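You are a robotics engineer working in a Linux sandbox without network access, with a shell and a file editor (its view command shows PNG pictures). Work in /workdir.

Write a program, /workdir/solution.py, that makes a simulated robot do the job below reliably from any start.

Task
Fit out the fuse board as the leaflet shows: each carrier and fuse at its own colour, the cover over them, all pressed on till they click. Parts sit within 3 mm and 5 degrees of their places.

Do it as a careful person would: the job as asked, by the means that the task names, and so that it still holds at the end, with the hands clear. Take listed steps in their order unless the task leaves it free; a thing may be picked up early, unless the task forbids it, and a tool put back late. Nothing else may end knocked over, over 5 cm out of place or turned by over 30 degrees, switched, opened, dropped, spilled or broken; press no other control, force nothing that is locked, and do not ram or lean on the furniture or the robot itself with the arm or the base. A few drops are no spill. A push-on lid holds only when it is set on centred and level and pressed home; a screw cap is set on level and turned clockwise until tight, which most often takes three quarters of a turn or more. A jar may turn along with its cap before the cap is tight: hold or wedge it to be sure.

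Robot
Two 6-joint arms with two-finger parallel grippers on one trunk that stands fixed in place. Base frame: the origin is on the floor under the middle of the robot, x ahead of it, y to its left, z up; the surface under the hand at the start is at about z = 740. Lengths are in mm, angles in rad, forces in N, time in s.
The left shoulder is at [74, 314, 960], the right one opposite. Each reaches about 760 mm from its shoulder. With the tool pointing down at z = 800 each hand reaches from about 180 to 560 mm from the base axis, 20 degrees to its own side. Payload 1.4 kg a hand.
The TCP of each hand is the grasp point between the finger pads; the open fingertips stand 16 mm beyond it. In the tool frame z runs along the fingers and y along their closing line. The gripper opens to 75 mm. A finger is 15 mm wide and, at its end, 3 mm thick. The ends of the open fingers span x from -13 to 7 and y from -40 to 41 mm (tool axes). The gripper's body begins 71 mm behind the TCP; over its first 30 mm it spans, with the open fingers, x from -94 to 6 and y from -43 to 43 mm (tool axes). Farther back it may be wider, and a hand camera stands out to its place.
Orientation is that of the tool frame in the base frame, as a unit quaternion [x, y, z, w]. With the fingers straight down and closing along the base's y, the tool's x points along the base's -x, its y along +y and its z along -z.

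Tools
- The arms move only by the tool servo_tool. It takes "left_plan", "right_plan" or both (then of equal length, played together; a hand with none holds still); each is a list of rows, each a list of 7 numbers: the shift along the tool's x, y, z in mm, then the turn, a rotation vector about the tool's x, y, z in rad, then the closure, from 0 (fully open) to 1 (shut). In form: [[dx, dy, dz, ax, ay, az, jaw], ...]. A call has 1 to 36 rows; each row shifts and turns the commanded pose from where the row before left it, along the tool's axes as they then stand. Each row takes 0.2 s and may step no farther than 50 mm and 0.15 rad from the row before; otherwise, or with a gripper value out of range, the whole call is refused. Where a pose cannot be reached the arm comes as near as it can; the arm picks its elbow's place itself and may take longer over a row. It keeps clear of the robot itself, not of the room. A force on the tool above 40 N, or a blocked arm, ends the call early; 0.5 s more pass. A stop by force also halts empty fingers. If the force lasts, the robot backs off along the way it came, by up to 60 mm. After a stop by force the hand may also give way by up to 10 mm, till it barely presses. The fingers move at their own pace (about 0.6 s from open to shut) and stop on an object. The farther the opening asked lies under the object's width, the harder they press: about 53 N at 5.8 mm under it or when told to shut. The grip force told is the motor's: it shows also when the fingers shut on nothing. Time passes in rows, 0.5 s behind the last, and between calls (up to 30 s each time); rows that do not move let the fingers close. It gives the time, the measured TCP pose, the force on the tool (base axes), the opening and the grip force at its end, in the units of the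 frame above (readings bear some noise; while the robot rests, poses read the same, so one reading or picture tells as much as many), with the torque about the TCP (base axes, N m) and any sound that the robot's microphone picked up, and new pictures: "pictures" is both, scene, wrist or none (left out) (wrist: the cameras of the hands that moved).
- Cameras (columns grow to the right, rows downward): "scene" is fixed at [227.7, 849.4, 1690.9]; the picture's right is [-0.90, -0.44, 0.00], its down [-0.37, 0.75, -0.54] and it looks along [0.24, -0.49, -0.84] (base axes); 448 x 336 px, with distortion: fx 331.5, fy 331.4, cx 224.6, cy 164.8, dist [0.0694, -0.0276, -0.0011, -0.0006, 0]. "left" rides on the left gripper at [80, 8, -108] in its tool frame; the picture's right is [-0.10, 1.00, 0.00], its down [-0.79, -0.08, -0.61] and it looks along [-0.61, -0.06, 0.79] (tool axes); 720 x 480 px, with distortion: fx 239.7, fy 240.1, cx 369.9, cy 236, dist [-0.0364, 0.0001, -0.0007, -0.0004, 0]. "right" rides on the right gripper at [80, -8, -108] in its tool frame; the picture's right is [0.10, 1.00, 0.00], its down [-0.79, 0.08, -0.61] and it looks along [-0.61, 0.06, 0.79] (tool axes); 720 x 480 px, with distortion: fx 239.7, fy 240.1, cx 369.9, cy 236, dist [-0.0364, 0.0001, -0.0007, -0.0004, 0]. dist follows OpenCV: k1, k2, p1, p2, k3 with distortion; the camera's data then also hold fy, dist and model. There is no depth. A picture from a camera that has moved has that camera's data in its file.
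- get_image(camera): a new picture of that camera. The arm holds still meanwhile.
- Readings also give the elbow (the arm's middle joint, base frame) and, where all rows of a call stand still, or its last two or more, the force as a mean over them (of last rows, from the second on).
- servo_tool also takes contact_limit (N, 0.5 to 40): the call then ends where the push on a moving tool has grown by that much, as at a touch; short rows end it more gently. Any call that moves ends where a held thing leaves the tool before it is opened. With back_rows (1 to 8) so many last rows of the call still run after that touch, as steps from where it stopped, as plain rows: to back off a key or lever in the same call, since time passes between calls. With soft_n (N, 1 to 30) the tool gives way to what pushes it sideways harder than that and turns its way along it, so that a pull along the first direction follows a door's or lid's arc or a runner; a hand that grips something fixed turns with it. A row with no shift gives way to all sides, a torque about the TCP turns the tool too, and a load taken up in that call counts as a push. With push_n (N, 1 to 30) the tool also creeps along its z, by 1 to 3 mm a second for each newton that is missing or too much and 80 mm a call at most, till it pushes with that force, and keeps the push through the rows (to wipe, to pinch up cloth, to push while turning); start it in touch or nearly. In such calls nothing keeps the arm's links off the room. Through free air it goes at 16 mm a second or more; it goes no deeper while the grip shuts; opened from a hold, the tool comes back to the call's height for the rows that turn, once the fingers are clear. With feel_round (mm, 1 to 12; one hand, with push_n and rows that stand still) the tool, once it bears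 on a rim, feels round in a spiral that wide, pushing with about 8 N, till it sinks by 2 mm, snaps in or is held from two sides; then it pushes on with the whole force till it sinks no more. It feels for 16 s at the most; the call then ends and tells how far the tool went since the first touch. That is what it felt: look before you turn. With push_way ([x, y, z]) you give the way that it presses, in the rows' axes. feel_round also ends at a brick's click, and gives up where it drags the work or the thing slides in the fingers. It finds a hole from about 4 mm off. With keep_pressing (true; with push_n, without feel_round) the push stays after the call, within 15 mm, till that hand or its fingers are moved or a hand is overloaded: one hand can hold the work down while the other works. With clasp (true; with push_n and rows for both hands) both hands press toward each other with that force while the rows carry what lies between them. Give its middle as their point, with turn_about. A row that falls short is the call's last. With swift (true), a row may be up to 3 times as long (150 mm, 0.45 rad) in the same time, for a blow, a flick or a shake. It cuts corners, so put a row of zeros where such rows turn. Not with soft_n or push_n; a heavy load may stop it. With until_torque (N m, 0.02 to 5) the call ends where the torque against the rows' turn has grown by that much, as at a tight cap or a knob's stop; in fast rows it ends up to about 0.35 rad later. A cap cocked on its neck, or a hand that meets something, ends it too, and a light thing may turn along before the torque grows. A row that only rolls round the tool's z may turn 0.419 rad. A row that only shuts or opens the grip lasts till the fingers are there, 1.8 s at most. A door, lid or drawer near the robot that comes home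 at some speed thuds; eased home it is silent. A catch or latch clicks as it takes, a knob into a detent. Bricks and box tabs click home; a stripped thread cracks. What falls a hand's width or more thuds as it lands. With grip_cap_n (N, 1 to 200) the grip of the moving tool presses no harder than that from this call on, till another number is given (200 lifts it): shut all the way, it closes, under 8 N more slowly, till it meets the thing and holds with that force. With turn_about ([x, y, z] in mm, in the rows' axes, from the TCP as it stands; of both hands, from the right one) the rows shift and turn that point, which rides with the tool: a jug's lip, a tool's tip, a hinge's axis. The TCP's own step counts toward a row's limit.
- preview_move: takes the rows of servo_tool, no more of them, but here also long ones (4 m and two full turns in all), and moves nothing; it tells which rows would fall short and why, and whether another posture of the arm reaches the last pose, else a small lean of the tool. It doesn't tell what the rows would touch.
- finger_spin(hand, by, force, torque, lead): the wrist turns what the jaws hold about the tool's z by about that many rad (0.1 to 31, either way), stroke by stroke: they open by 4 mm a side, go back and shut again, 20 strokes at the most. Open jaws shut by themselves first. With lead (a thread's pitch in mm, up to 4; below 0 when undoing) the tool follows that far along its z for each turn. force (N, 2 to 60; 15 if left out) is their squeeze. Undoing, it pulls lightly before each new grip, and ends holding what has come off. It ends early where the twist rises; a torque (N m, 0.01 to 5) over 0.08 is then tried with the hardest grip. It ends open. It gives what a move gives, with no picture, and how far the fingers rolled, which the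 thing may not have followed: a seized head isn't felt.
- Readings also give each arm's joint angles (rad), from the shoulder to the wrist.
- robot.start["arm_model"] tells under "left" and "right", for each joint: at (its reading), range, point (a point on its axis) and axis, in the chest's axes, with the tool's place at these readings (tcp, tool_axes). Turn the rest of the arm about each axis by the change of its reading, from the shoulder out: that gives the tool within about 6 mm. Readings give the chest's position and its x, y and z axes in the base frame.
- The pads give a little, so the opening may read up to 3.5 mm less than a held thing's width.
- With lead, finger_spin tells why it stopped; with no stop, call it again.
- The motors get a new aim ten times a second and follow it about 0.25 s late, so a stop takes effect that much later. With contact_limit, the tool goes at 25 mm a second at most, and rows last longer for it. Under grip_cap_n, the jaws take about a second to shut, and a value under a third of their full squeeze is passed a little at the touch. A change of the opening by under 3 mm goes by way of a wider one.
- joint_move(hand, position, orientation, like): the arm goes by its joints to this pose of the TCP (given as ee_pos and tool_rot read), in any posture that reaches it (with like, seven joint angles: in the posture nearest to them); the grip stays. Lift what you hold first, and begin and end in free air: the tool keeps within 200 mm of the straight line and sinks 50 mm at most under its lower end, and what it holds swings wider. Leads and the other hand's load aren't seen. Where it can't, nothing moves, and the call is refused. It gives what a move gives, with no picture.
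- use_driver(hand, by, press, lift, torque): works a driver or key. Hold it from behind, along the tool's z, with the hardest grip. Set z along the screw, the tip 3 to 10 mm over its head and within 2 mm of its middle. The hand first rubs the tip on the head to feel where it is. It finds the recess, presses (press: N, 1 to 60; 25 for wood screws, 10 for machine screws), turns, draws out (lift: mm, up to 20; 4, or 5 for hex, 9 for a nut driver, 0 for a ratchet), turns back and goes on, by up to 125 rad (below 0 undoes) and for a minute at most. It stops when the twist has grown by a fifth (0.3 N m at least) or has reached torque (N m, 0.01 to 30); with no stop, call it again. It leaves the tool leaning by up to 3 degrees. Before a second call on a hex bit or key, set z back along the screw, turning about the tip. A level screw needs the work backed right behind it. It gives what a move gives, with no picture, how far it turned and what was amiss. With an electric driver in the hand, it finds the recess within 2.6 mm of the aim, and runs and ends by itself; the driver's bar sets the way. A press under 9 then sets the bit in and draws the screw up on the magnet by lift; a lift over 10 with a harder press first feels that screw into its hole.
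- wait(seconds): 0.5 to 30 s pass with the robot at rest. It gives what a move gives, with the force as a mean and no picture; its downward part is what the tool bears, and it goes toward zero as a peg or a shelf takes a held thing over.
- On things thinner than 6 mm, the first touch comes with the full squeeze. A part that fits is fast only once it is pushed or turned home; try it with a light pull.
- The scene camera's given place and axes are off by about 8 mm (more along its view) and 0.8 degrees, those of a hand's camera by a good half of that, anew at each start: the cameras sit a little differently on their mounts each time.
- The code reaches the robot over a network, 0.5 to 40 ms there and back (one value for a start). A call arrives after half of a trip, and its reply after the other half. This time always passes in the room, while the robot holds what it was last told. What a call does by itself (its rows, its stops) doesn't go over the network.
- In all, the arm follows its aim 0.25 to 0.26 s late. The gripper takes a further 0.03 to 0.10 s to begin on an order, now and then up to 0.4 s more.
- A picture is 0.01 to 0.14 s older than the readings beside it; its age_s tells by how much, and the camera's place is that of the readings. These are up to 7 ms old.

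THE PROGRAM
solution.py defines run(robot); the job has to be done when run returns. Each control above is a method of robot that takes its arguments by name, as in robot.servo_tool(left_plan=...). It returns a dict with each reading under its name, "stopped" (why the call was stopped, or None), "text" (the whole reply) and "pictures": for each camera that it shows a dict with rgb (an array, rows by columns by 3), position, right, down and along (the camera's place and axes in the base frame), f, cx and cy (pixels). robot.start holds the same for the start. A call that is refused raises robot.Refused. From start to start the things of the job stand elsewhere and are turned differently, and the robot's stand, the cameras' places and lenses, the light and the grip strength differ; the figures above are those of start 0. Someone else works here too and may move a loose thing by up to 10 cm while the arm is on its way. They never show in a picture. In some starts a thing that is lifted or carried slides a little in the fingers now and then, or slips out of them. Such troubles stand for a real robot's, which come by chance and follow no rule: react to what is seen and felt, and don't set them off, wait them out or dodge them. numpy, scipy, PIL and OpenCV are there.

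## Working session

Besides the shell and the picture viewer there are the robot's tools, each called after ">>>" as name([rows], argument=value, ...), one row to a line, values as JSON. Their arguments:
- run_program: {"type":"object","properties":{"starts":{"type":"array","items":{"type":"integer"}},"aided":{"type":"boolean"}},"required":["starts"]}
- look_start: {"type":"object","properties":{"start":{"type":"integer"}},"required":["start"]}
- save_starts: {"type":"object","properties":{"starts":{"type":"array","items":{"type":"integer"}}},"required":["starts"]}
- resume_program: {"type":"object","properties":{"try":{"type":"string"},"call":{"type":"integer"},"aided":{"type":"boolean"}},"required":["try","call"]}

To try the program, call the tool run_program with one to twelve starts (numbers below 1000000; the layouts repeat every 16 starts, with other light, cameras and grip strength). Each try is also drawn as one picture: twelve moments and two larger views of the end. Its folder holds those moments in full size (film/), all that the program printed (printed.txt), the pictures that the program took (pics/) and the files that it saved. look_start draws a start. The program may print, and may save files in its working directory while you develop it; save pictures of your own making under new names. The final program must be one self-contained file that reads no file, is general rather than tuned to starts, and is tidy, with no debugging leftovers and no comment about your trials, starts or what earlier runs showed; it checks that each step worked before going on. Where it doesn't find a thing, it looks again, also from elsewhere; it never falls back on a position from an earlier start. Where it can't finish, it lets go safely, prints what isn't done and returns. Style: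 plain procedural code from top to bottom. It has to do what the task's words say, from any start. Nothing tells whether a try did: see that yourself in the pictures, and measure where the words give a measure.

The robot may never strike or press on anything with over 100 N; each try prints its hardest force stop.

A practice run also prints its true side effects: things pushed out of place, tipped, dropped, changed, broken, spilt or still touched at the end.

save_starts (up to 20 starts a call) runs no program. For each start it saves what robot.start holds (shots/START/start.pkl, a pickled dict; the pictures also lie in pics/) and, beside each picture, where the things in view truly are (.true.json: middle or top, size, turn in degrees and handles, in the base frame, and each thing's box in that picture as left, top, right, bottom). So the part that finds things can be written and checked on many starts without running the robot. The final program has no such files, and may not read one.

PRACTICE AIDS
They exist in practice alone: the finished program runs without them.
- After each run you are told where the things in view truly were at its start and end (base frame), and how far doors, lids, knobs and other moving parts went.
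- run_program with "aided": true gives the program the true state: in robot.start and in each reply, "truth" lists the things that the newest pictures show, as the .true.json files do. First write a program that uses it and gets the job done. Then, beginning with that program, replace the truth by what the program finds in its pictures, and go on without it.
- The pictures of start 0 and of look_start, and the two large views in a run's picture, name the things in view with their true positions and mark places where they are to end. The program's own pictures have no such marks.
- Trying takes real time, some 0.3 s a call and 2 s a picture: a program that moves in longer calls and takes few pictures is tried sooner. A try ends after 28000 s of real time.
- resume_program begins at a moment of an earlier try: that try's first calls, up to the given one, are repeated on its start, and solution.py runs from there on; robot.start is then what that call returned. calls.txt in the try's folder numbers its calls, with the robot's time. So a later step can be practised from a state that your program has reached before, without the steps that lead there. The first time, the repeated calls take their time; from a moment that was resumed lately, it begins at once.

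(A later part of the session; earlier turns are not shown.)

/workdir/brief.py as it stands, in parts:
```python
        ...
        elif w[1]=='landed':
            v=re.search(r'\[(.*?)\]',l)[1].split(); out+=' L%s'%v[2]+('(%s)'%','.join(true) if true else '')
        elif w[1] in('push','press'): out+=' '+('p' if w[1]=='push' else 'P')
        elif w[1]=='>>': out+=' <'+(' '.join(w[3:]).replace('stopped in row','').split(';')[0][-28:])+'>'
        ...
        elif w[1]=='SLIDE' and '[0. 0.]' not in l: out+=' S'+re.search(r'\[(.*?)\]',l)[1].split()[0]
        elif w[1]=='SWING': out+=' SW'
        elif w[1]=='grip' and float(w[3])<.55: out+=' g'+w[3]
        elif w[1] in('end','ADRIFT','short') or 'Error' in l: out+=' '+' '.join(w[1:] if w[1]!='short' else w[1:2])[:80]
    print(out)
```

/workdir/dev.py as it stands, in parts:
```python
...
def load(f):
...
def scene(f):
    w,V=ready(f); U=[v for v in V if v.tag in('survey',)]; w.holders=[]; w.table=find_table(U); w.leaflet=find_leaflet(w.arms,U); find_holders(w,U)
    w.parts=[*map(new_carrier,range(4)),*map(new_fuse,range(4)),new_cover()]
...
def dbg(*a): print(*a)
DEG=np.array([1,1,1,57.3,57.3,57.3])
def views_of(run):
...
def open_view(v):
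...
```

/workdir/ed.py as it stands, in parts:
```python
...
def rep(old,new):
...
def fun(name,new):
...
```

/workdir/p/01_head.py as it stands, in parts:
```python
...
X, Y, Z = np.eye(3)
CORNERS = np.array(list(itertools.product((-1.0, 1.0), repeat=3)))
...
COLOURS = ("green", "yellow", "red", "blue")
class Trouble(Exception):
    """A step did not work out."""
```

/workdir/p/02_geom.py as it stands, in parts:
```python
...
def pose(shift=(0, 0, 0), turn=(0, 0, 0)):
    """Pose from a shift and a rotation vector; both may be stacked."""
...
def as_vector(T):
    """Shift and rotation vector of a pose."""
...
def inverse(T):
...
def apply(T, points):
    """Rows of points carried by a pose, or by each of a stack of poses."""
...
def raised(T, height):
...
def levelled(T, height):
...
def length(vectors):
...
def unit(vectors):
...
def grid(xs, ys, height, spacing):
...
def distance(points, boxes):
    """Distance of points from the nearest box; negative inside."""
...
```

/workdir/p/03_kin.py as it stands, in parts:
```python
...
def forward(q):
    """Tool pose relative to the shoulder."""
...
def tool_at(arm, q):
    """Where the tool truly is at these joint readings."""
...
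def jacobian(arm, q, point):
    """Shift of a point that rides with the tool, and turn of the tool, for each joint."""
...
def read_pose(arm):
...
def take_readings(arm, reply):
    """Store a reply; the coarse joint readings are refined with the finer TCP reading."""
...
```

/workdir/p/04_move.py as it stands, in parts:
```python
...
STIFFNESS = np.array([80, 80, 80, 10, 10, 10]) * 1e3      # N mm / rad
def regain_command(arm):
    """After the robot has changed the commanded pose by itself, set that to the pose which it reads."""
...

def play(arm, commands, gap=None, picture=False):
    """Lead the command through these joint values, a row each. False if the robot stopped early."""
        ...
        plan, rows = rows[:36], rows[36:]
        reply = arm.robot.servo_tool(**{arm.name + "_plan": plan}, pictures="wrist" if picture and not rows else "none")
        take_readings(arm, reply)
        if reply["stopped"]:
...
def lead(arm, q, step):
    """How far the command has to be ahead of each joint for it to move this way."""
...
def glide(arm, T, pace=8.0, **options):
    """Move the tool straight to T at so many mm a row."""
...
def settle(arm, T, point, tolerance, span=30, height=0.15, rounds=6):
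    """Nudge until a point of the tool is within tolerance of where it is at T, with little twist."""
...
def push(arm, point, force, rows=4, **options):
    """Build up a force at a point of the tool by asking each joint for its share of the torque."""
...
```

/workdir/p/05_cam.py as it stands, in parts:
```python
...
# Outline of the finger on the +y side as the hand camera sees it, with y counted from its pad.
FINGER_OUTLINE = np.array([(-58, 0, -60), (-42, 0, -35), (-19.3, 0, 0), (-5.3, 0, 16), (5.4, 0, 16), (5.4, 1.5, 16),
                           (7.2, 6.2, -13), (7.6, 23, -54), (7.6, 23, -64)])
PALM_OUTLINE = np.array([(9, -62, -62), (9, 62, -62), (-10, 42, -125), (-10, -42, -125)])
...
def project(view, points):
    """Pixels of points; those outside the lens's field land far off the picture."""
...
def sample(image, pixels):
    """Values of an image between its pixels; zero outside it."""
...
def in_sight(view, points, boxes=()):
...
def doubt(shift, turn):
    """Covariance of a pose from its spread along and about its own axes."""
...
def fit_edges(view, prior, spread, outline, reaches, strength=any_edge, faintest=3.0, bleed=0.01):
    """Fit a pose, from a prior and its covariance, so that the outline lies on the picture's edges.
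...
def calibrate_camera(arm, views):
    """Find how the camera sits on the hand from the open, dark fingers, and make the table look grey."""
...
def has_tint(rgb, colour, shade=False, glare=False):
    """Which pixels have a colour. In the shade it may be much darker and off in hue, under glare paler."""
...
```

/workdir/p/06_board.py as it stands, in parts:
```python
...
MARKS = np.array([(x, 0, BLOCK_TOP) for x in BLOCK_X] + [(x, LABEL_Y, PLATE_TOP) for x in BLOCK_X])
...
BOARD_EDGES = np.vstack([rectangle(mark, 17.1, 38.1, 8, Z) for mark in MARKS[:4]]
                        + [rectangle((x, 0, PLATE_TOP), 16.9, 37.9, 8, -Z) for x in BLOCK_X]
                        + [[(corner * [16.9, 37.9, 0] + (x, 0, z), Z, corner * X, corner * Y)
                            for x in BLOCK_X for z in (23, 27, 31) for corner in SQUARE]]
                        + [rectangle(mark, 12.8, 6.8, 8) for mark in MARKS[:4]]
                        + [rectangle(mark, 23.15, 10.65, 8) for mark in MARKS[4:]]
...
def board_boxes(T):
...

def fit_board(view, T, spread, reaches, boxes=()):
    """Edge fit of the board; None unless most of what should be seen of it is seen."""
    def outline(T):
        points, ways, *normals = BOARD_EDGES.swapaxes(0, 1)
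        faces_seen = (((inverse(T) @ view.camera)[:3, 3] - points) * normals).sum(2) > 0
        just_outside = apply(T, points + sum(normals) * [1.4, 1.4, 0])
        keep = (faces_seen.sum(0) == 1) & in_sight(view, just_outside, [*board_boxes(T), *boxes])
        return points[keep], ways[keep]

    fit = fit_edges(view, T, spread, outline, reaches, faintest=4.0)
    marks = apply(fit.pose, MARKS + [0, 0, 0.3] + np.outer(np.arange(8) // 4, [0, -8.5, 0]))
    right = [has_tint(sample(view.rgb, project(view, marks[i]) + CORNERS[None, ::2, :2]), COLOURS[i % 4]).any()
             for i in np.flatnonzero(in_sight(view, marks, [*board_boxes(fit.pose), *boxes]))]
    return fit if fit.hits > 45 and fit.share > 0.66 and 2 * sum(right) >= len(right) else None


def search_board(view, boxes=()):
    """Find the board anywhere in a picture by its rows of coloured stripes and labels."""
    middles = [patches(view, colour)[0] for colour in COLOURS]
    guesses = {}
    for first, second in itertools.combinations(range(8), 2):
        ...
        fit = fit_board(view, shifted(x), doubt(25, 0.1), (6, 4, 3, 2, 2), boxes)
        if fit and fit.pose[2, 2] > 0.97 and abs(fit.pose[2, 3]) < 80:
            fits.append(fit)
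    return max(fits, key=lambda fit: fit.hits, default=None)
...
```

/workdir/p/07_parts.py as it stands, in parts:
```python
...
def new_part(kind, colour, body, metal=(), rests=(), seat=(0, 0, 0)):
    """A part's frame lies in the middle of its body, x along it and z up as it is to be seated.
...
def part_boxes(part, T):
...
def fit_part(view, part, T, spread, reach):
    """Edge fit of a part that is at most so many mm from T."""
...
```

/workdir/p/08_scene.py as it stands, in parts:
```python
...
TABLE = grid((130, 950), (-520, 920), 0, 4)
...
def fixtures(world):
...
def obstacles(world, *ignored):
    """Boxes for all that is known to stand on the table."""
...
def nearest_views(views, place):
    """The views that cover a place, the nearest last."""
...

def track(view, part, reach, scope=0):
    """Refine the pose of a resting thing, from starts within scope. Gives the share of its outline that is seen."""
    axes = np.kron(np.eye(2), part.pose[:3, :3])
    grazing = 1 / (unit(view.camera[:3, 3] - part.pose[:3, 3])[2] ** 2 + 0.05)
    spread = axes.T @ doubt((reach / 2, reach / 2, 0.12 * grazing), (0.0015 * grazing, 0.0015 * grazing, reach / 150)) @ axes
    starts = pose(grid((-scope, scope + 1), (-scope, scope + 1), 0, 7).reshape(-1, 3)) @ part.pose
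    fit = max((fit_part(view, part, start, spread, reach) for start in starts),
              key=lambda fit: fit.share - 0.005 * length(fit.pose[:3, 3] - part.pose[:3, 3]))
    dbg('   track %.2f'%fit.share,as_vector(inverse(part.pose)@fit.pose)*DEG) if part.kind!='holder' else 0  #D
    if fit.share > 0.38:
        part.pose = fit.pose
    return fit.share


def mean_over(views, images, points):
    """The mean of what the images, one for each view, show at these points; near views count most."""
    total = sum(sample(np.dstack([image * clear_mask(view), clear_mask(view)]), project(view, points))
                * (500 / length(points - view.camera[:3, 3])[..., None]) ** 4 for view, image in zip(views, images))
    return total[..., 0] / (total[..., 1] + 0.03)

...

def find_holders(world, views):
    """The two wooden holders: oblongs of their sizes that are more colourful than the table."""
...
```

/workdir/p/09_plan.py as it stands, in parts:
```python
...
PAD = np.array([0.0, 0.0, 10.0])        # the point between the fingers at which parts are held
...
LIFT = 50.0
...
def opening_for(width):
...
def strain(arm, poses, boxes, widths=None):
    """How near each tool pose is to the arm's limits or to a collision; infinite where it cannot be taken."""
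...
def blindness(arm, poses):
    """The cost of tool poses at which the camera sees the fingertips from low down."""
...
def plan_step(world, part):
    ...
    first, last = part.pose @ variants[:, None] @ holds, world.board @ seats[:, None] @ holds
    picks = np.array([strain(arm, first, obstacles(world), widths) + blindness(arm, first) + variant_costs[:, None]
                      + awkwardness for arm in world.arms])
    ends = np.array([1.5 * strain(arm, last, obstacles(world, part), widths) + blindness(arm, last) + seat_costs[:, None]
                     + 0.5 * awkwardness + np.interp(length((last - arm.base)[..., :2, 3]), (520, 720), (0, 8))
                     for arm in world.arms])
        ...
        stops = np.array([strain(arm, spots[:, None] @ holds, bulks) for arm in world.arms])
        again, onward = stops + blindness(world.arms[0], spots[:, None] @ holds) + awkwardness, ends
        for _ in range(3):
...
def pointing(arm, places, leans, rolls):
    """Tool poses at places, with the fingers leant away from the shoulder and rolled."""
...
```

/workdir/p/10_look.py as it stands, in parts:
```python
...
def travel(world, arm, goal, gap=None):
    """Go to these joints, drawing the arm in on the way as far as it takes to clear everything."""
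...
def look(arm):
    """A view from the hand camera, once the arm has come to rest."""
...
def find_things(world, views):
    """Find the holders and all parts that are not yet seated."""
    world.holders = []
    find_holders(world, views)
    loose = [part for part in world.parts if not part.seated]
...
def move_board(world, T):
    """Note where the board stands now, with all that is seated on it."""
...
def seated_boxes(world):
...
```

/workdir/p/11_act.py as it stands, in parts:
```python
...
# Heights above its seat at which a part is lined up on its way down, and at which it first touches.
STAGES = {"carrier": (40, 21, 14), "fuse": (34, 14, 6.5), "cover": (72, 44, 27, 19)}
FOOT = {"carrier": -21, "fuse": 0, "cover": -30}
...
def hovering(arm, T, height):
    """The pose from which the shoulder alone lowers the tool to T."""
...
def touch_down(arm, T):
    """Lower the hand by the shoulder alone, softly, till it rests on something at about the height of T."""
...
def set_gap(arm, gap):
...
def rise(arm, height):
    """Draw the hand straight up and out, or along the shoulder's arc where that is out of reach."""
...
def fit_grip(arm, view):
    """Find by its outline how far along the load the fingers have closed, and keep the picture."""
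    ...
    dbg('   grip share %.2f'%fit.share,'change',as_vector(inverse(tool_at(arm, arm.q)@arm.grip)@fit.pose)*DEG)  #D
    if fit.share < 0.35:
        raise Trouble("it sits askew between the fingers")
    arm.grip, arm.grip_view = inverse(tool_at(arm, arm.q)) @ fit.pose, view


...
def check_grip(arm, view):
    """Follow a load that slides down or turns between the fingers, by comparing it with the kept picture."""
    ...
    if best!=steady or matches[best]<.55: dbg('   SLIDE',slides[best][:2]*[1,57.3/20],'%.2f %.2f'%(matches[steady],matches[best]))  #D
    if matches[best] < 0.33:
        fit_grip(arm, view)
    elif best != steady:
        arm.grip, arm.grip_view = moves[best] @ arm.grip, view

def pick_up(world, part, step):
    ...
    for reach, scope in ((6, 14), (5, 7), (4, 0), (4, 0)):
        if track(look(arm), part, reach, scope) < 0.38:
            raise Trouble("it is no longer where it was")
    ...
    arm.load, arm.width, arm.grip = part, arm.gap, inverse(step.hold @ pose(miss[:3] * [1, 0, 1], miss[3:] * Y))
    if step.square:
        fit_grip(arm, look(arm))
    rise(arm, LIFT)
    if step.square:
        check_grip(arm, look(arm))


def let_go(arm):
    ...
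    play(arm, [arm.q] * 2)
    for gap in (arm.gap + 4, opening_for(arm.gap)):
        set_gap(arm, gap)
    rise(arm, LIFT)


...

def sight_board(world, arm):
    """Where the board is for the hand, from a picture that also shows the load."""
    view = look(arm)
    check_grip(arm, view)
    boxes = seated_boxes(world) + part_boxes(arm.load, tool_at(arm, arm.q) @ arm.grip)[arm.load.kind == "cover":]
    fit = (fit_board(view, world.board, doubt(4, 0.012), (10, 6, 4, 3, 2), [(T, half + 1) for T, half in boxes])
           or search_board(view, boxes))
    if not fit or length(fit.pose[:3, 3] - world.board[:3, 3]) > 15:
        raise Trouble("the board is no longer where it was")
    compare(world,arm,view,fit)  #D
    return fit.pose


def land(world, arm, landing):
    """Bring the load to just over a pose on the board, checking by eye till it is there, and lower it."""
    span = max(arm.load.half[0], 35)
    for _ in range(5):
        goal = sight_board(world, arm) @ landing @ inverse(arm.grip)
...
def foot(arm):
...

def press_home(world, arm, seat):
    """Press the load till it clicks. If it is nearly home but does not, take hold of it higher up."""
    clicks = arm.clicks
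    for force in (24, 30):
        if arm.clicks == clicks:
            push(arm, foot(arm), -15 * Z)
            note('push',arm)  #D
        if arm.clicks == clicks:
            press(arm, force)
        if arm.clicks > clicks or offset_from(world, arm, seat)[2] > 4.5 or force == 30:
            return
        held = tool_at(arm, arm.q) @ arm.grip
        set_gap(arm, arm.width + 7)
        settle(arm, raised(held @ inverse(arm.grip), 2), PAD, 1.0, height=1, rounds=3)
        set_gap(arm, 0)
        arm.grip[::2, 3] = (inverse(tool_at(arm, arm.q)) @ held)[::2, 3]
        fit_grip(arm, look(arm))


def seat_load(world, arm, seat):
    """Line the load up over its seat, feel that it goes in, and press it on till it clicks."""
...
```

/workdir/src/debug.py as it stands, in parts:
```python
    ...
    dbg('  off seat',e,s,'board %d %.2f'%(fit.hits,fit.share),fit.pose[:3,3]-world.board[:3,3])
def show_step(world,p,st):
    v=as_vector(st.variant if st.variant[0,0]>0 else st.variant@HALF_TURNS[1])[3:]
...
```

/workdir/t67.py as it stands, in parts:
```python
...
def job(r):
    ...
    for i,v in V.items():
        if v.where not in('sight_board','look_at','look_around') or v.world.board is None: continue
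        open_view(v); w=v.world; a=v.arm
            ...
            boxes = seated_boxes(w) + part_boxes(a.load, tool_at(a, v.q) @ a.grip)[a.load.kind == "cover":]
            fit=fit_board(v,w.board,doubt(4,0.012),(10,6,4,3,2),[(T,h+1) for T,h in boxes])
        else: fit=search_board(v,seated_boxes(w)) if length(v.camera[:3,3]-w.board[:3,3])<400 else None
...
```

View /workdir/v/a.png

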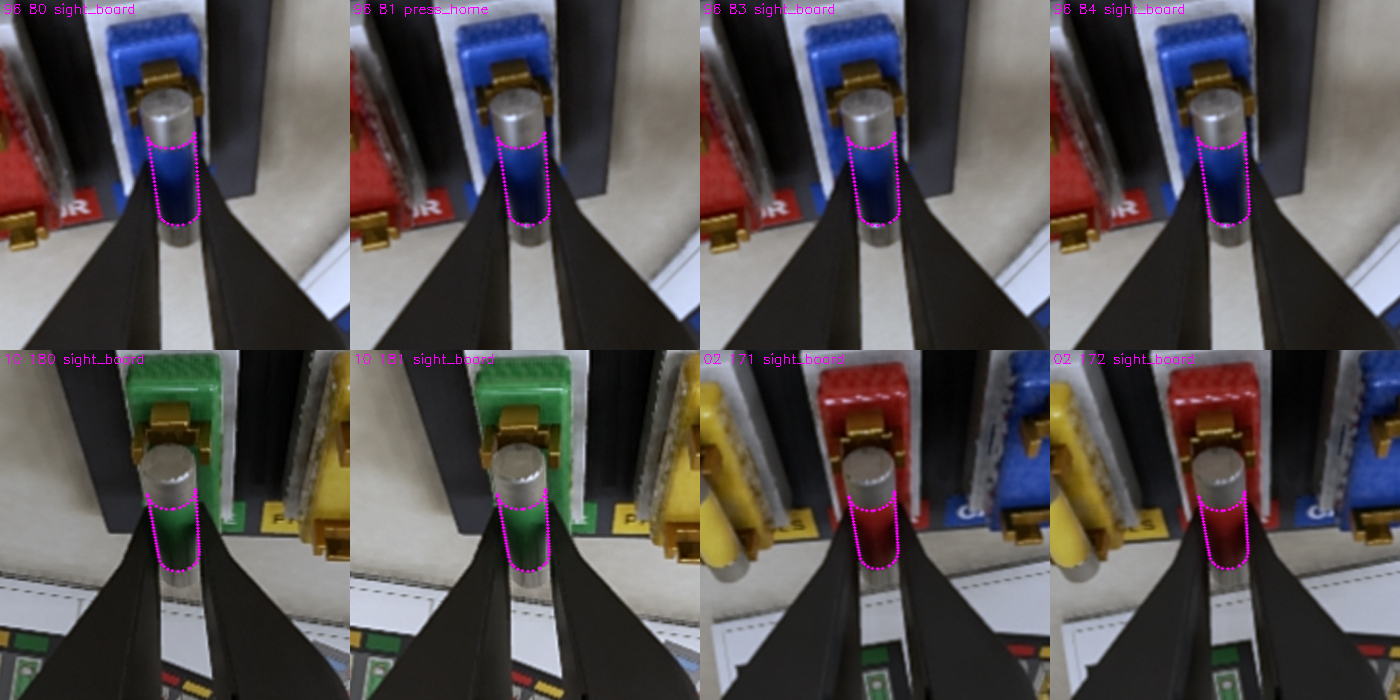

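```bash
cd /workdir && cat > e9.py <<'E'
from ed import *
rep('''FINGER_OUTLINE = np.array([(-58, 0, -60), (-42, 0, -35), (-19.3, 0, 0), (-5.3, 0, 16), (5.4, 0, 16), (5.4, 1.5, 16),
                           (7.2, 6.2, -13), (7.6, 23, -54), (7.6, 23, -64)])''',
'''FINGER_OUTLINE = np.array([(-58, 0.8, -60), (-42, 0.7, -35), (-19.3, 0.5, 0), (-5.3, 0.5, 16), (5.4, 0.5, 16), (5.4, 2, 16),
                           (7.2, 6.8, -13), (7.6, 24, -54), (7.6, 24, -64)])''')
fun('fit_board','''
def fit_board(view, T, spread, reaches, boxes=()):
    """Edge fit of what the boxes do not hide of the board."""
    def outline(T):
        points, ways, *normals = BOARD_EDGES.swapaxes(0, 1)
        faces_seen = (((inverse(T) @ view.camera)[:3, 3] - points) * normals).sum(2) > 0
        just_outside = apply(T, points + sum(normals) * [1.4, 1.4, 0])
        keep = (faces_seen.sum(0) == 1) & in_sight(view, just_outside, [*board_boxes(T), *boxes])
        return points[keep], ways[keep]

    return fit_edges(view, T, spread, outline, reaches, faintest=4.0)


def colours_agree(view, T, boxes):
    """Whether most of the board's stripes and labels show their colours where they should."""
    marks = apply(T, MARKS + [0, 0, 0.3] + np.outer(np.arange(8) // 4, [0, -8.5, 0]))
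    right = [has_tint(sample(view.rgb, project(view, marks[i]) + CORNERS[None, ::2, :2]), COLOURS[i % 4]).any()
             for i in np.flatnonzero(in_sight(view, marks, [*board_boxes(T), *boxes]))]
    return 2 * sum(right) >= len(right)
''')
rep('''        if fit and fit.pose[2, 2] > 0.97 and abs(fit.pose[2, 3]) < 80:
''','''        upright = fit.pose[2, 2] > 0.97 and abs(fit.pose[2, 3]) < 80
        if upright and fit.hits > 45 and fit.share > 0.66 and colours_agree(view, fit.pose, boxes):
''')
fun('sight_board','''
def sight_board(world, arm):
    """Where the board is for the hand, from a picture that also shows the load."""
    view = look(arm)
    check_grip(arm, view)
    boxes = seated_boxes(world) + part_boxes(arm.load, tool_at(arm, arm.q) @ arm.grip)[arm.load.kind == "cover":]
    fits = []
    for shift in sorted(grid((-10, 11), (-10, 11), 0, 5).reshape(-1, 3), key=length):
        if all(fit.share < 0.9 - 0.02 * length(shift) for fit in fits):
            fits.append(fit_board(view, pose(shift) @ world.board, doubt(4, 0.012), (10, 6, 4, 3, 2),
                                  [(T, half + 1) for T, half in boxes]))
    fit = max(fits, key=lambda fit: fit.share - 0.03 * (fit is not fits[0]))
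    if fit.hits < 30 or fit.share < 0.55:
        raise Trouble("the board is no longer where it was")
    compare(world,arm,view,fit)  #D
    return fit.pose
''')
fun('track','''
def track(view, part, reach, scope=0):
    """Refine the pose of a resting thing, from starts within scope. Gives the share of its outline that is seen."""
    axes = np.kron(np.eye(2), part.pose[:3, :3])
    sight = unit(view.camera[:3, 3] - part.pose[:3, 3])
    grazing = 1 / (sight[2] ** 2 + 0.05)
    spread = axes.T @ doubt((reach / 2, reach / 2, 0.12 * grazing), (0.003, 0.003, reach / 100 / grazing ** 0.7)) @ axes
    starts = pose(grid((-scope, scope + 1), (-scope, scope + 1), 0, 7).reshape(-1, 3)) @ part.pose
    fit = max((fit_part(view, part, start, spread, reach) for start in starts),
              key=lambda fit: fit.share - 0.005 * length(fit.pose[:3, 3] - part.pose[:3, 3]))
    if part.kind in ("carrier", "fuse"):
        # A small part's size in the picture tells less about its distance than the height at which it rests.
        weights = sight * [1, 1, 25]
        fit.pose[:3, 3] -= sight * ((fit.pose - part.pose)[:3, 3] @ weights) / (sight @ weights)
    dbg('   track %.2f'%fit.share,as_vector(inverse(part.pose)@fit.pose)*DEG) if part.kind!='holder' else 0  #D
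    if fit.share > 0.33:
        part.pose = fit.pose
    return fit.share
''')
fun('find_holders','''
def find_holder(views, coloured, wooden, half):
    """The oblong of this size that best covers a colourful stretch of the table, and how well it does."""
    matches = []
    for heading in np.radians(np.arange(0, 180, 3)):
        beyond = (abs(apply(pose(turn=-Z * heading), grid((-136, 137), (-136, 137), 0, 4))) - half)[..., :2]
        inner, ring = np.clip(0.5 - beyond.max(2) / 4, 0, 1), np.clip(2 - abs(beyond.max(2) - 8) / 4, 0, 1)
        inside, ends, sides = (cv2.filter2D(np.float32(image), -1, area / area.sum(), borderType=1) for image, area in
                               ((coloured, inner), (wooden, ring * beyond.argmin(2)), (wooden, ring * beyond.argmax(2))))
        match = inside - 0.5 * ends - 0.4 * sides
        matches.append((match.max(), heading, *TABLE.reshape(-1, 3)[match.argmax(), :2]))
    match, heading, x, y = max(matches)
    holders = [new_part("holder", "wood", CORNERS * half) for _ in range(5)]
    for holder, shift in zip(holders, (0, -15, 15, -30, 30)):
        holder.pose, holder.match = pose((x, y, half[2]), Z * heading) @ pose(X * shift), match
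        holder.share = sum(track(view, holder, 10) for view in nearest_views(views, holder.pose[:3, 3])[-3:]) / 3
        holder.pose = levelled(holder.pose, half[2])
    return max(holders, key=lambda holder: holder.share)


def find_holders(world, views):
    """The two wooden holders, which are more colourful than the table and differ only in size."""
    richness = [1 - view.rgb.min(2) / (view.rgb.max(2) + 1) for view in views]
    coloured, wooden = (mean_over(views, [np.interp(image, (0.12, 0.24, 0.42, 0.5), (0, 1, 1, vivid)) for image in richness],
                                  TABLE + 12 * Z) * (distance(TABLE, [world.table]) < -8) for vivid in (0.8, 0))
    world.holders, pairs = [], []
    coloured[distance(TABLE, fixtures(world)) < 12] = 0
    for sizes in itertools.permutations([(100, 37.5, 7), (115, 42.5, 11)]):
        first = find_holder(views, coloured, wooden, sizes[0])
        elsewhere = distance(TABLE, [(first.pose, first.half)]) > 12
        pairs.append([first, find_holder(views, coloured * elsewhere, wooden, sizes[1])])
    find_holders.pairs = pairs  #D
    best = max(pairs, key=lambda pair: sum(holder.match + holder.share for holder in pair))
    world.holders = [holder for holder in best if holder.match > 0.45]
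''')
rep('''    world.holders = []
    find_holders(world, views)''','''    find_holders(world, views)''')
rep('''+ blindness(arm, first) +''','''+ 3 * blindness(arm, first) +''')
rep('''    ends = np.array([1.5 * strain(arm, last, obstacles(world, part), widths) + blindness(arm, last) + seat_costs[:, None]
                     + 0.5 * awkwardness + np.interp''','''    ends = np.array([1.5 * strain(arm, last, obstacles(world, part), widths) + 6 * blindness(arm, last) + seat_costs[:, None]
                     + awkwardness + np.interp''')
rep('''stops + blindness(world.arms[0]''','''stops + 3 * blindness(world.arms[0]''')
rep('''"fuse": (34, 14, 6.5)''','''"fuse": (34, 14, 5.7)''')
rep('''    if fit.share < 0.35:
        raise Trouble("it sits askew between the fingers")
    arm.grip, arm.grip_view = inverse(tool_at(arm, arm.q)) @ fit.pose, view
''','''    arm.grip_view = view
    if fit.share > 0.3:
        arm.grip = inverse(tool_at(arm, arm.q)) @ fit.pose
    return fit.share
''')
rep('''    if matches[best] < 0.33:
        fit_grip(arm, view)
    elif best != steady:
        arm.grip, arm.grip_view = moves[best] @ arm.grip, view''','''    if matches[best] < 0.55:
        # The light has changed too much for a comparison, so the outline decides.
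        stayed, slid = (fit_part(view, arm.load, tool_at(arm, arm.q) @ move @ arm.grip, doubt(0.3, 0.003), 2).share
                        for move in moves[[steady, best]])
        dbg('   outline %.2f %.2f'%(stayed,slid))  #D
        if max(stayed, slid, matches[best]) < 0.33:
            raise Trouble("it has shifted between the fingers")
        arm.grip, arm.grip_view = moves[best if slid > stayed + 0.1 else steady] @ arm.grip, view
    elif best != steady:
        arm.grip, arm.grip_view = moves[best] @ arm.grip, view''')
rep('''        if track(look(arm), part, reach, scope) < 0.38:''','''        if track(look(arm), part, reach, scope) < (0.25 if scope == 14 else 0.05):''')
rep('''    if step.square:
        fit_grip(arm, look(arm))
    rise(arm, LIFT)
    if step.square:
        check_grip(arm, look(arm))
''','''    share = fit_grip(arm, look(arm))
    rise(arm, LIFT)
    if step.square:
        view = look(arm)
        check_grip(arm, view)
        if share < 0.6 and max(share, fit_grip(arm, view)) < 0.3:
            raise Trouble("it sits askew between the fingers")
''')
rep('''        if arm.clicks > clicks or offset_from(world, arm, seat)[2] > 4.5 or force == 30:
''','''        if arm.clicks > clicks or arm.load.kind != "carrier" or force == 30 or offset_from(world, arm, seat)[2] > 4:
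''')
rep('''If it is nearly home but does not, take''','''If a carrier is nearly home but does not, take''')
fun('seat_load','''
def depth_error(arm, sunk):
    """How much nearer to the camera a load is than was thought, if it seems to have sunk so far into what it rests on."""
    sight = unit(arm.mount[:3, 3] - arm.grip[:3, 3])
    steepness = tool_at(arm, arm.q)[2, :3] @ sight
    return sight * np.clip(sunk * steepness / (steepness ** 2 + 0.03), -10, 10) * (arm.load.kind != "cover")


def learn_from_miss(arm, sunk):
    """Correct the grip after a landing that failed. False if there is nothing to learn."""
    tilt = (tool_at(arm, arm.q) @ arm.grip)[2, 0]
    if arm.load.kind == "fuse" and abs(tilt) > 0.03:
        # The raised end has come down on the carrier's end stop.
        error = arm.grip[:3, 0] * 1.3 * np.sign(tilt)
    else:
        error = depth_error(arm, sunk) * (0.7 < abs(sunk) < 10)
    dbg('   learn',error)  #D
    arm.grip[:3, 3] += error
    return error.any()


def seat_load(world, arm, seat):
    """Line the load up over its seat, feel that it goes in, and press it on till it clicks."""
    part, clicks = arm.load, arm.clicks
    *stages, touch = STAGES[part.kind]
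    STATE.seat=seat  #D
    travel(world, arm, reachable(arm, raised(world.board @ seat @ inverse(arm.grip), stages[0])))
    for height in stages[1:]:
        glide(arm, raised(sight_board(world, arm) @ seat @ inverse(arm.grip), height), 4)
    shift, shifts = 0, iter((1.6, -1.6, 3.2, -3.2, 4.8, -4.8))
    for _ in range(10 if part.kind == "carrier" else 6):
        lengthwise = unit(np.cross((seat @ inverse(arm.grip))[:3, 1], Z))
        landing = pose(lengthwise * shift + Z * touch) @ seat
        land(world, arm, landing)
        if part.kind != "fuse":
            push(arm, foot(arm), -7 * Z)
        miss = offset_from(world, arm, landing)
        centred = length((miss + tool_at(arm, arm.q)[:3, :3] @ depth_error(arm, -miss[2]))[:2]) < 1.1
        dbg('landed',miss,'centred'*bool(centred),shift)  #D
        if arm.clicks == clicks and (miss[2] < -3.5 or part.kind != "carrier" and centred and abs(miss[2]) < 1.8):
            press_home(world, arm, seat)
            if arm.clicks == clicks:
                miss = offset_from(world, arm, landing) * (part.kind == "carrier")
        if arm.clicks > clicks:
            dbg('seated')  #D
            part.seated = True
            let_go(arm)
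            return move_board(world, world.board)
        if not learn_from_miss(arm, -miss[2]) and centred:
            shift = next(shifts, 0)
        glide(arm, raised(sight_board(world, arm) @ seat @ inverse(arm.grip), stages[-1]), 4)
    raise Trouble("it did not click home")
''')
rep('''    for gap in (arm.gap + 4, opening_for(arm.gap)):
        set_gap(arm, gap)
    rise(arm, LIFT)
''','''    T0=tool_at(arm,arm.q); tell=[true_tilt(arm,T0)]  #D
    for gap in (arm.gap + 4, opening_for(arm.gap)):
        set_gap(arm, gap)
        tell.append(true_tilt(arm,T0))  #D
    rise(arm, LIFT)
    dbg('   letgo',*tell,true_tilt(arm,T0))  #D
''')
rep('''def show_step(''','''def true_tilt(arm,T0):
    t=[t for t in arm.reply.get('truth',[]) if 'fuse carrier' in t['name'] and length(np.array(t['centre'])-740*Z-T0[:3,3])<60]
    return '%s/%.1f'%(t[0]['tilt'] if t else '-',(inverse(T0)@tool_at(arm,arm.q))[1,3])
def show_step(''')
E
python3 e9.py; cat > t72.py <<'E'
from dev import *
import dev
from multiprocessing import Pool
def job(r):
    V=views_of(r); U=[open_view(v) for v in V.values() if v.where=='look_around'][:7]; w=open_view(V[min(k for k in V if V[k].world.holders)]).world; T={}; d=[]
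    for a in w.arms:
        own=[v for v in U if v.arm.name==a.name]; b=own[0].arm
        for v in own: v.arm=b; T.update(v.true)
        calibrate_camera(b,own); d.append(as_vector(b.finger_mount)[:3]-as_vector(a.finger_mount)[:3])
        for v in own: v.arm=a; v.camera=tool_at(a,v.q)@a.mount; v.clear=None
    find_holders(w,U); s=''; off=w.board[:2,3]-apply(pose(T['slate fuse board']['centre'],Z*np.radians(T['slate fuse board']['yaw'])),[Y*9.5])[0,:2]
    for pair in find_holders.pairs:
        s+='  *' if pair[0] is w.holders[0] else '   '
        for h in pair: s+=' %d:%3d(%.2f %.2f)'%(h.half[0],length(h.pose[:2,3]-off-T['fuse holder' if h.half[0]<110 else 'carrier holder']['centre'][:2]),h.match,h.share)
    print(r[-8:],s,flush=True); return d
R=[os.path.basename(r) for r in sorted(glob.glob('runs/'+sys.argv[1]))]
d=np.vstack(Pool(2).map(job,R)); print(d.mean(0),d.std(0))
E
time python3 t72.py '03[79]*'
```

```text
start105   * 100:  2(0.88 0.99) 115:  1(0.64 0.85)    115:608(0.82 0.65) 100:581(0.68 0.60)
start108   * 100:587(0.70 0.67) 115:612(0.77 0.62)    115:612(0.77 0.62) 100:587(0.70 0.67)
_start96   * 100:  3(0.79 0.95) 115:  2(0.67 0.76)    115:547(0.77 0.50) 100:593(0.70 0.40)multiprocessing.pool.RemoteTraceback: 
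"""
Traceback (most recent call last):
  File "/workdir/t72.py", line 14, in job
    for h in pair: s+=' %d:%3d(%.2f %.2f)'%(h.half[0],length(h.pose[:2,3]-off-T['fuse holder' if h.half[0]<110 else 'carrier holder']['centre'][:2]),h.match,h.share)
                                                                              ~^^^^^^^^^^^^^^^^^^^^^^^^^^^^^^^^^^^^^^^^^^^^^^^^^^^^^^
KeyError: 'fuse holder'
"""

The above exception was the direct cause of the following exception:

Traceback (most recent call last):
  File "/workdir/t72.py", line 17, in <module>
    d=np.vstack(Pool(2).map(job,R)); print(d.mean(0),d.std(0))
                ~~~~~~~~~~~^^^^^^^
KeyError: 'fuse holder'

real	0m22.078s
user	0m37.600s
sys	0m0.674s
```

```bash
cd /workdir && cat > e9.py <<'E'
from ed import *
rep('''    world.holders, pairs = [], []
''','''    world.holders, sizes = [], [(100, 37.5, 7), (115, 42.5, 11)]
''')
rep('''    for sizes in itertools.permutations([(100, 37.5, 7), (115, 42.5, 11)]):
        first = find_holder(views, coloured, wooden, sizes[0])
        elsewhere = distance(TABLE, [(first.pose, first.half)]) > 12
        pairs.append([first, find_holder(views, coloured * elsewhere, wooden, sizes[1])])
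''','''    first = find_holder(views, coloured, wooden, sizes[0])
    there = distance(TABLE, [(first.pose, first.half)]) < 40
    pairs = [[find_holder(views, coloured * area, wooden, half) for area, half in zip(areas, sizes)]
             for areas in ((there, ~there), (~there, there))]
''')
E
python3 e9.py; sed -i "s/T\['fuse holder' if h.half\[0\]<110 else 'carrier holder'\]/T.get('fuse holder' if h.half[0]<110 else 'carrier holder',T['blue fuse'])/" t72.py; time python3 t72.py '03[79]*'
```

```text
_start13   * 100: 22(0.68 0.98) 115:  1(0.73 0.84)    100:534(0.65 0.77) 115:500(0.67 0.59)
_start10   * 100:119(0.84 1.00) 115:601(0.70 0.96)    100:564(0.57 0.57) 115:138(0.82 0.53)
7_start3   * 100: 26(0.80 0.99) 115:  0(0.72 0.90)    100:563(0.69 0.63) 115:530(0.80 0.54)
_start11   * 100: 74(0.76 1.00) 115:545(0.67 0.87)    100:546(0.66 0.63) 115: 56(0.84 0.50)
7_start5   * 100:  4(0.75 0.96) 115:671(0.63 0.89)    100:633(0.56 0.55) 115:  1(0.78 0.60)
start100   * 100:  4(0.69 0.94) 115:530(0.65 0.97)    100:530(0.57 0.57) 115: 36(0.78 0.62)
7_start9   * 100:  1(0.85 0.99) 115:  1(0.67 0.86)    100:609(0.69 0.61) 115:608(0.85 0.73)
start102   * 100:  4(0.76 0.93) 115:  2(0.71 0.93)    100:556(0.66 0.76) 115:598(0.81 0.56)
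start105   * 100:  2(0.88 0.99) 115:  1(0.64 0.85)    100:581(0.68 0.60) 115:608(0.82 0.65)
start110     100:599(0.68 0.68) 115:127(0.78 0.54)  * 100:  2(0.67 0.94) 115:623(0.67 0.97)
start108     100:587(0.70 0.67) 115:612(0.77 0.62)  * 100:  0(0.69 0.98) 115:  3(0.68 0.83)
start111   * 100:  5(0.74 0.83) 115:  2(0.73 0.86)    100:603(0.58 0.63) 115:614(0.74 0.52)
_start96   * 100:  3(0.79 0.95) 115:  2(0.67 0.76)    100:593(0.70 0.40) 115:547(0.77 0.50)
_start97   * 100: 24(0.81 1.00) 115:603(0.65 0.93)    100:593(0.57 0.63) 115: 44(0.81 0.49)
[ 1.36  0.02 -1.58] [0.06 0.15 0.09]
real	0m43.081s
user	1m13.499s
sys	0m0.765s
```

```bash
cd /workdir && python3 - <<'E'
from ed import *
rep("sum(holder.match + holder.share for holder in pair)","pair[0].share + pair[1].share")
E
cat > src/x_push.py <<'E'

def fit_out(world,kind):
    arm=world.arms[0]
    for r,lean in ((640,.9),(540,.45)):
        place=np.r_[arm.base[:2,3]+r*np.array([np.cos(.68),np.sin(.68)]),8.]
        T=pointing(arm,place[None],np.array([lean*.85]),np.array([0.]))[0]@pose(-PAD)
        travel(world,arm,reachable(arm,raised(T,50)),0)
        def rep_(tag):
            d=as_vector(inverse(read_pose(arm))@arm.command); R=arm.reply
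            dbg(tag,'pad',apply(tool_at(arm,arm.q)-T,[PAD])[0],'rot',as_vector(inverse(T)@tool_at(arm,arm.q))[4:5]*57.3,'lag %.0f %.2f'%(length(d[:3]),length(d[3:])),'F',R['left_wrist_force'],[l[:200] for l in R['text'].split('\n') if not l.startswith(('left','right','chest','time_s','stop'))])
        for mode,F,rows in (('push',8,4),('push',11,4),('push',15,4),('push',20,30),('press',24,30),('press2',24,36)):
            glide(arm,raised(T,15)); glide(arm,hovering(arm,T,5)); touch_down(arm,T)
            if mode=='push':
                tq=-F*Z@jacobian(arm,arm.q,apply(tool_at(arm,arm.q),[PAD])[0])[:3]; d=as_vector(inverse(forward(arm.q))@forward(arm.q+tq/STIFFNESS+lead(arm,arm.q,tq)*[0,1,0,0,0,0]))
                push(arm,PAD,-F*Z,rows); rep_('%d push %d/%d asked %.0f %.2f q3 %.2f'%(r,F,rows,length(d[:3]),length(d[3:]),arm.q[2]))
            else:
                if mode=='press2': push(arm,PAD,-7*Z)
                for k in range(1+2*(mode=='press2')):
                    take_readings(arm,arm.robot.servo_tool(left_plan=[[0,0,0,0,0,0,arm.jaw]]*rows,push_n=F,push_way=(tool_at(arm,arm.q)[:3,:3].T@-Z).tolist())); rep_('%d %s'%(r,mode))
                regain_command(arm)
        glide(arm,raised(T,50))
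    raise KeyboardInterrupt
E
python3 build.py ck=runs/037_start3/ck36.pkl exp=src/x_push.py
```

```text
1753 lines
```

>>> resume_program(try="037_start3", call=36)

```text
start 3: the program ran to its end; ended at 267 s after 62 calls; force stops 0; side effects: none; picture: runs/040_start3/film.png
truly, at the start (base frame, mm): slate fuse board middle [651.0, 199.0, 758.0], turned 106.0 degrees; green fuse carrier middle [454.0, 439.0, 769.0], turned -104.0 degrees; green fuse middle [449.0, 14.0, 747.0], turned -170.0 degrees; yellow fuse carrier middle [748.0, 580.0, 761.0], turned 105.0 degrees; yellow fuse middle [425.0, -143.0, 747.0], turned -16.0 degrees; red fuse carrier middle [440.0, 380.0, 769.0], turned -104.0 degrees; red fuse middle [444.0, 100.0, 747.0], turned -78.0 degrees; blue fuse carrier middle [666.0, 383.0, 761.0], turned 70.0 degrees; blue fuse middle [515.0, -103.0, 757.0], turned -90.0 degrees; clear fuse cover middle [685.0, -175.0, 783.0], turned 28.0 degrees; fuse holder middle [515.0, -80.0, 747.0], turned -90.0 degrees; carrier holder middle [462.0, 468.0, 751.0], turned -104.0 degrees
truly, at the end (base frame, mm): slate fuse board middle [651.0, 199.0, 758.0], turned 106.0 degrees; green fuse carrier middle [454.0, 439.0, 769.0], turned -104.0 degrees; green fuse middle [449.0, 14.0, 747.0], turned -170.0 degrees; yellow fuse carrier middle [748.0, 580.0, 761.0], turned 105.0 degrees; yellow fuse middle [425.0, -143.0, 747.0], turned -16.0 degrees; red fuse carrier middle [440.0, 380.0, 769.0], turned -104.0 degrees; red fuse middle [444.0, 100.0, 747.0], turned -78.0 degrees; blue fuse carrier middle [666.0, 383.0, 761.0], turned 70.0 degrees; blue fuse middle [515.0, -103.0, 757.0], turned -90.0 degrees; clear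 fuse cover middle [685.0, -175.0, 783.0], turned 28.0 degrees; carrier holder middle [462.0, 468.0, 751.0], turned -104.0 degrees
```

```bash
cd /workdir && cut -c1-220 runs/040*/dev.txt | sed 's/; the commanded pose is now the measured one//'
```

```text
41/0 640 push 8/4 asked 101 0.25 q3 1.01 pad [-1.  -2.6 -2.1] rot [0.6] lag 93 0.23 F [-5.0, -5.0, 12.6] []
45/0    >> servo_tool stopped in row 4 (left hand): the arm was blocked (hand on something outside) 
45/0 640 push 11/4 asked 129 0.33 q3 1.01 pad [ 0.  -1.  -0.2] rot [0.1] lag 0 0.00 F [1.2, 1.5, 2.3] []
49/0    >> servo_tool stopped in row 4 (left hand): the arm was blocked (hand on something outside) 
49/0 640 push 15/4 asked 164 0.43 q3 1.02 pad [-1.4 -2.6 -0.5] rot [0.5] lag 0 0.00 F [1.5, 1.6, 0.7] []
53/0    >> servo_tool stopped in row 30 (left hand): the arm was blocked (hand on something outside) 
53/0 640 push 20/30 asked 207 0.56 q3 1.03 pad [-2.7 -3.7 -0.4] rot [0.6] lag 0 0.00 F [-0.5, 0.6, 1.4] []
57/0 640 press pad [-6.9 -5.9 -2.8] rot [2.6] lag 23 0.04 F [-17.6, -14.2, 27.3] []
63/0 640 press2 pad [-2.4 -1.8 -3.9] rot [-0.3] lag 82 0.22 F [-10.6, -9.9, 28.6] []
64/0 640 press2 pad [-2.4 -1.8 -4. ] rot [-0.3] lag 82 0.22 F [-11.2, -10.8, 28.8] []
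65/0 640 press2 pad [-2.5 -1.8 -3.9] rot [-0.4] lag 82 0.22 F [-9.1, -8.6, 27.5] []
72/0 540 push 8/4 asked 63 0.16 q3 1.10 pad [-0.5 -2.3 -1.1] rot [0.3] lag 58 0.15 F [0.4, -1.4, 10.8] []
76/0 540 push 11/4 asked 79 0.20 q3 1.11 pad [-3.3 -4.4 -1.7] rot [1.] lag 73 0.18 F [-6.0, -4.7, 14.9] []
80/0 540 push 15/4 asked 102 0.26 q3 1.09 pad [-0.9 -3.2 -2.2] rot [1.] lag 95 0.24 F [-3.2, -3.7, 18.8] []
84/0 540 push 20/30 asked 129 0.34 q3 1.10 pad [-3.2 -4.5 -3.5] rot [1.2] lag 119 0.31 F [-3.2, -2.3, 24.3] []
88/0 540 press pad [-0.6  0.4 -2.3] rot [-0.1] lag 20 0.04 F [-5.9, -6.6, 26.0] []
94/0 540 press2 pad [-0.6 -1.9 -2.5] rot [-0.1] lag 51 0.14 F [-3.3, -2.8, 25.5] []
95/0 540 press2 pad [-0.6 -1.9 -2.5] rot [-0.1] lag 51 0.14 F [-2.5, -2.9, 26.3] []
96/0 540 press2 pad [-0.7 -1.9 -2.5] rot [-0.] lag 51 0.14 F [-3.1, -2.9, 25.8] []
98/0 end real 231 cpu 1
```

```bash
cd /workdir && python3 - <<'E'
from ed import *
rep("def play(arm, commands, gap=None, picture=False):","def play(arm, commands, gap=None, picture=False, **options):")
rep('''        reply = arm.robot.servo_tool(**{arm.name + "_plan": plan}, pictures="wrist" if picture and not rows else "none")
''','''        options[arm.name + "_plan"] = plan
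        reply = arm.robot.servo_tool(pictures="wrist" if picture and not rows else "none", **options)
''')
E
cat > src/x_push.py <<'E'

def fit_out(world,kind):
    arm=world.arms[0]
    for r,lean in ((640,.9),):
        place=np.r_[arm.base[:2,3]+r*np.array([np.cos(.68),np.sin(.68)]),8.]
        T=pointing(arm,place[None],np.array([lean*.85]),np.array([0.]))[0]@pose(-PAD)
        travel(world,arm,reachable(arm,raised(T,50)),0)
        def rep_(tag):
            d=as_vector(inverse(read_pose(arm))@arm.command); R=arm.reply
            dbg(tag,'pad',apply(tool_at(arm,arm.q)-T,[PAD])[0],'rot',as_vector(inverse(T)@tool_at(arm,arm.q))[4:5]*57.3,'lag %.0f %.2f'%(length(d[:3]),length(d[3:])),'F',R['left_wrist_force'],R['left_wrist_torque'],[l[:200] for l in R['text'].split('\n') if not l.startswith(('left','right','chest','time_s','stop'))])
        for mode in ('split','split3','with','with2'):
            glide(arm,raised(T,15)); glide(arm,hovering(arm,T,5)); touch_down(arm,T)
            way=(tool_at(arm,arm.q)[:3,:3].T@-Z).tolist()
            if mode.startswith('split'):
                for F in (6,12,18,24) if mode=='split' else range(3,25,3):
                    ok=push(arm,PAD,-F*Z); rep_('%s %d'%(mode,F))
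                    if not ok: break
            if mode=='with': push(arm,PAD,-20*Z,8,push_n=20,push_way=way); rep_(mode); regain_command(arm)
            if mode=='with2': push(arm,PAD,-20*Z,8,push_n=12,push_way=way); rep_(mode); regain_command(arm)
        glide(arm,raised(T,50))
    raise KeyboardInterrupt
E
python3 build.py ck=runs/037_start3/ck36.pkl exp=src/x_push.py
```

```text
1753 lines
```

>>> resume_program(try="037_start3", call=36)

```text
start 3: the program ran to its end; ended at 142 s after 23 calls; force stops 0; side effects: none; picture: runs/041_start3/film.png
truly, at the start (base frame, mm): slate fuse board middle [651.0, 199.0, 758.0], turned 106.0 degrees; green fuse carrier middle [454.0, 439.0, 769.0], turned -104.0 degrees; green fuse middle [449.0, 14.0, 747.0], turned -170.0 degrees; yellow fuse carrier middle [748.0, 580.0, 761.0], turned 105.0 degrees; yellow fuse middle [425.0, -143.0, 747.0], turned -16.0 degrees; red fuse carrier middle [440.0, 380.0, 769.0], turned -104.0 degrees; red fuse middle [444.0, 100.0, 747.0], turned -78.0 degrees; blue fuse carrier middle [666.0, 383.0, 761.0], turned 70.0 degrees; blue fuse middle [515.0, -103.0, 757.0], turned -90.0 degrees; clear fuse cover middle [685.0, -175.0, 783.0], turned 28.0 degrees; fuse holder middle [515.0, -80.0, 747.0], turned -90.0 degrees; carrier holder middle [462.0, 468.0, 751.0], turned -104.0 degrees
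truly, at the end (base frame, mm): slate fuse board middle [651.0, 199.0, 758.0], turned 106.0 degrees; green fuse carrier middle [454.0, 439.0, 769.0], turned -104.0 degrees; green fuse middle [449.0, 14.0, 747.0], turned -170.0 degrees; yellow fuse carrier middle [748.0, 580.0, 761.0], turned 105.0 degrees; yellow fuse middle [425.0, -143.0, 747.0], turned -16.0 degrees; red fuse middle [444.0, 100.0, 747.0], turned -78.0 degrees; blue fuse carrier middle [666.0, 383.0, 761.0], turned 70.0 degrees; blue fuse middle [515.0, -103.0, 757.0], turned -90.0 degrees; clear fuse cover middle [685.0, -175.0, 783.0], turned 28.0 degrees; carrier holder middle [462.0, 468.0, 751.0], turned -104.0 degrees
```

```bash
cd /workdir && cut -c1-260 runs/041*/dev.txt | sed 's/; the commanded pose is now the measured one//'
```

```text
41/0 split 6 pad [-1.3 -2.  -1.5] rot [0.7] lag 75 0.18 F [-6.9, -6.7, 9.6] [0.04, -0.08, -0.03] []
42/0    >> servo_tool stopped in row 4 (left hand): the arm was blocked (hand on something outside) 
42/0 split 12 pad [-0.5 -1.1 -0.2] rot [0.6] lag 0 0.00 F [1.0, 1.4, 1.8] [0.11, -0.13, -0.02] []
46/0 split3 3 pad [-1.3 -3.2 -0.5] rot [0.8] lag 47 0.11 F [-0.1, 0.7, 6.2] [-0.06, -0.01, -0.02] []
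47/0 split3 6 pad [-1.5 -3.7 -1.6] rot [1.] lag 75 0.18 F [-5.6, -3.6, 9.7] [0.04, -0.03, -0.02] []
48/0    >> servo_tool stopped in row 4 (left hand): the arm was blocked (hand on something outside) 
48/0 split3 9 pad [-0.6 -2.2  0.2] rot [0.6] lag 0 0.00 F [1.3, 0.6, 1.5] [0.05, -0.15, -0.05] []
52/0    >> servo_tool stopped in row 8 (left hand): the arm was blocked (hand on something outside) 
52/0 with pad [-0.  -1.9 -0.5] rot [-0.1] lag 0 0.00 F [-3.2, -2.5, 2.8] [0.06, -0.06, -0.03] []
57/0    >> servo_tool stopped in row 8 (left hand): the arm was blocked (hand on something outside) 
57/0 with2 pad [-2.2 -1.4 -2.1] rot [1.] lag 0 0.00 F [-1.7, -0.5, 1.1] [0.03, 0.1, 0.02] []
59/0 end real 31 cpu 1
```

```bash
cd /workdir && cat > e9.py <<'E'
from ed import *
rep("def play(arm, commands, gap=None, picture=False, **options):","def play(arm, commands, gap=None, picture=False):")
rep('''        options[arm.name + "_plan"] = plan
        reply = arm.robot.servo_tool(pictures="wrist" if picture and not rows else "none", **options)
''','''        reply = arm.robot.servo_tool(**{arm.name + "_plan": plan}, pictures="wrist" if picture and not rows else "none")
''')
fun('push','''
def push(arm, point, force):
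    """Press down at a point of the tool for a moment, by asking each joint for its share of the torque."""
    torque = -force * jacobian(arm, arm.q, apply(tool_at(arm, arm.q), [point])[0])[2]
    shares = (0.2, 0.4, 0.6, 0.8, 1, 1, 1, 1, 1, 0.7, 0.4, 0.1)
    play(arm, arm.q + np.outer(shares, torque / STIFFNESS) + lead(arm, arm.q, torque) * [0, 1, 0, 0, 0, 0])
    if force>10: note('push %d'%force,arm)  #D
''')
fun('press','')
rep("push(arm, foot(arm), -7 * Z)","push(arm, foot(arm), 7)")
fun('press_home','''
def press_home(world, arm, seat):
    """Press the load till it clicks. If a carrier is nearly home but does not, take hold of it higher up."""
    clicks = arm.clicks
    for attempt in range(2):
        for force in (19, 27):
            if arm.clicks == clicks:
                push(arm, foot(arm), force)
        if arm.clicks > clicks or attempt or arm.load.kind != "carrier" or offset_from(world, arm, seat)[2] > 4:
            return
        held = tool_at(arm, arm.q) @ arm.grip
        set_gap(arm, arm.width + 7)
        settle(arm, raised(held @ inverse(arm.grip), 2), PAD, 1.0, height=1, rounds=3)
        set_gap(arm, 0)
        arm.grip[::2, 3] = (inverse(tool_at(arm, arm.q)) @ held)[::2, 3]
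        fit_grip(arm, look(arm))
''')
s=open('brief.py').read().replace("out+=' '+('p' if w[1]=='push' else 'P')","out+=' '+('p' if w[2]=='19' else 'P')").replace("        elif w[1]=='SWING'","        elif w[1]=='letgo' and out.split('\\n')[-1].split()[1][1:]=='ca' and 'snap' not in out[-12:]: out+=' lg '+' '.join(w[2:])\n        elif w[1]=='SWING'").replace("    print(out)","    print(out.replace(' <snap> p',' *').replace(' <snap> P',' *P').replace(' w26','').replace(' w14','').replace(' w28','').replace('.,',',').replace('.)',')').replace('.3)',')'))")
s=s.replace("out+=' L%s'%v[2]+('(%s)'%','.join(true) if true else '')","out+=' L%s'%v[2]+('(%s)'%','.join(true) if true and not(float(v[2])<-3.5 and float(true[2])<11) else '')")
open('brief.py','w').write(s)
E
python3 e9.py; python3 build.py trouble=4 calls=620
```

```text
1720 lines
```

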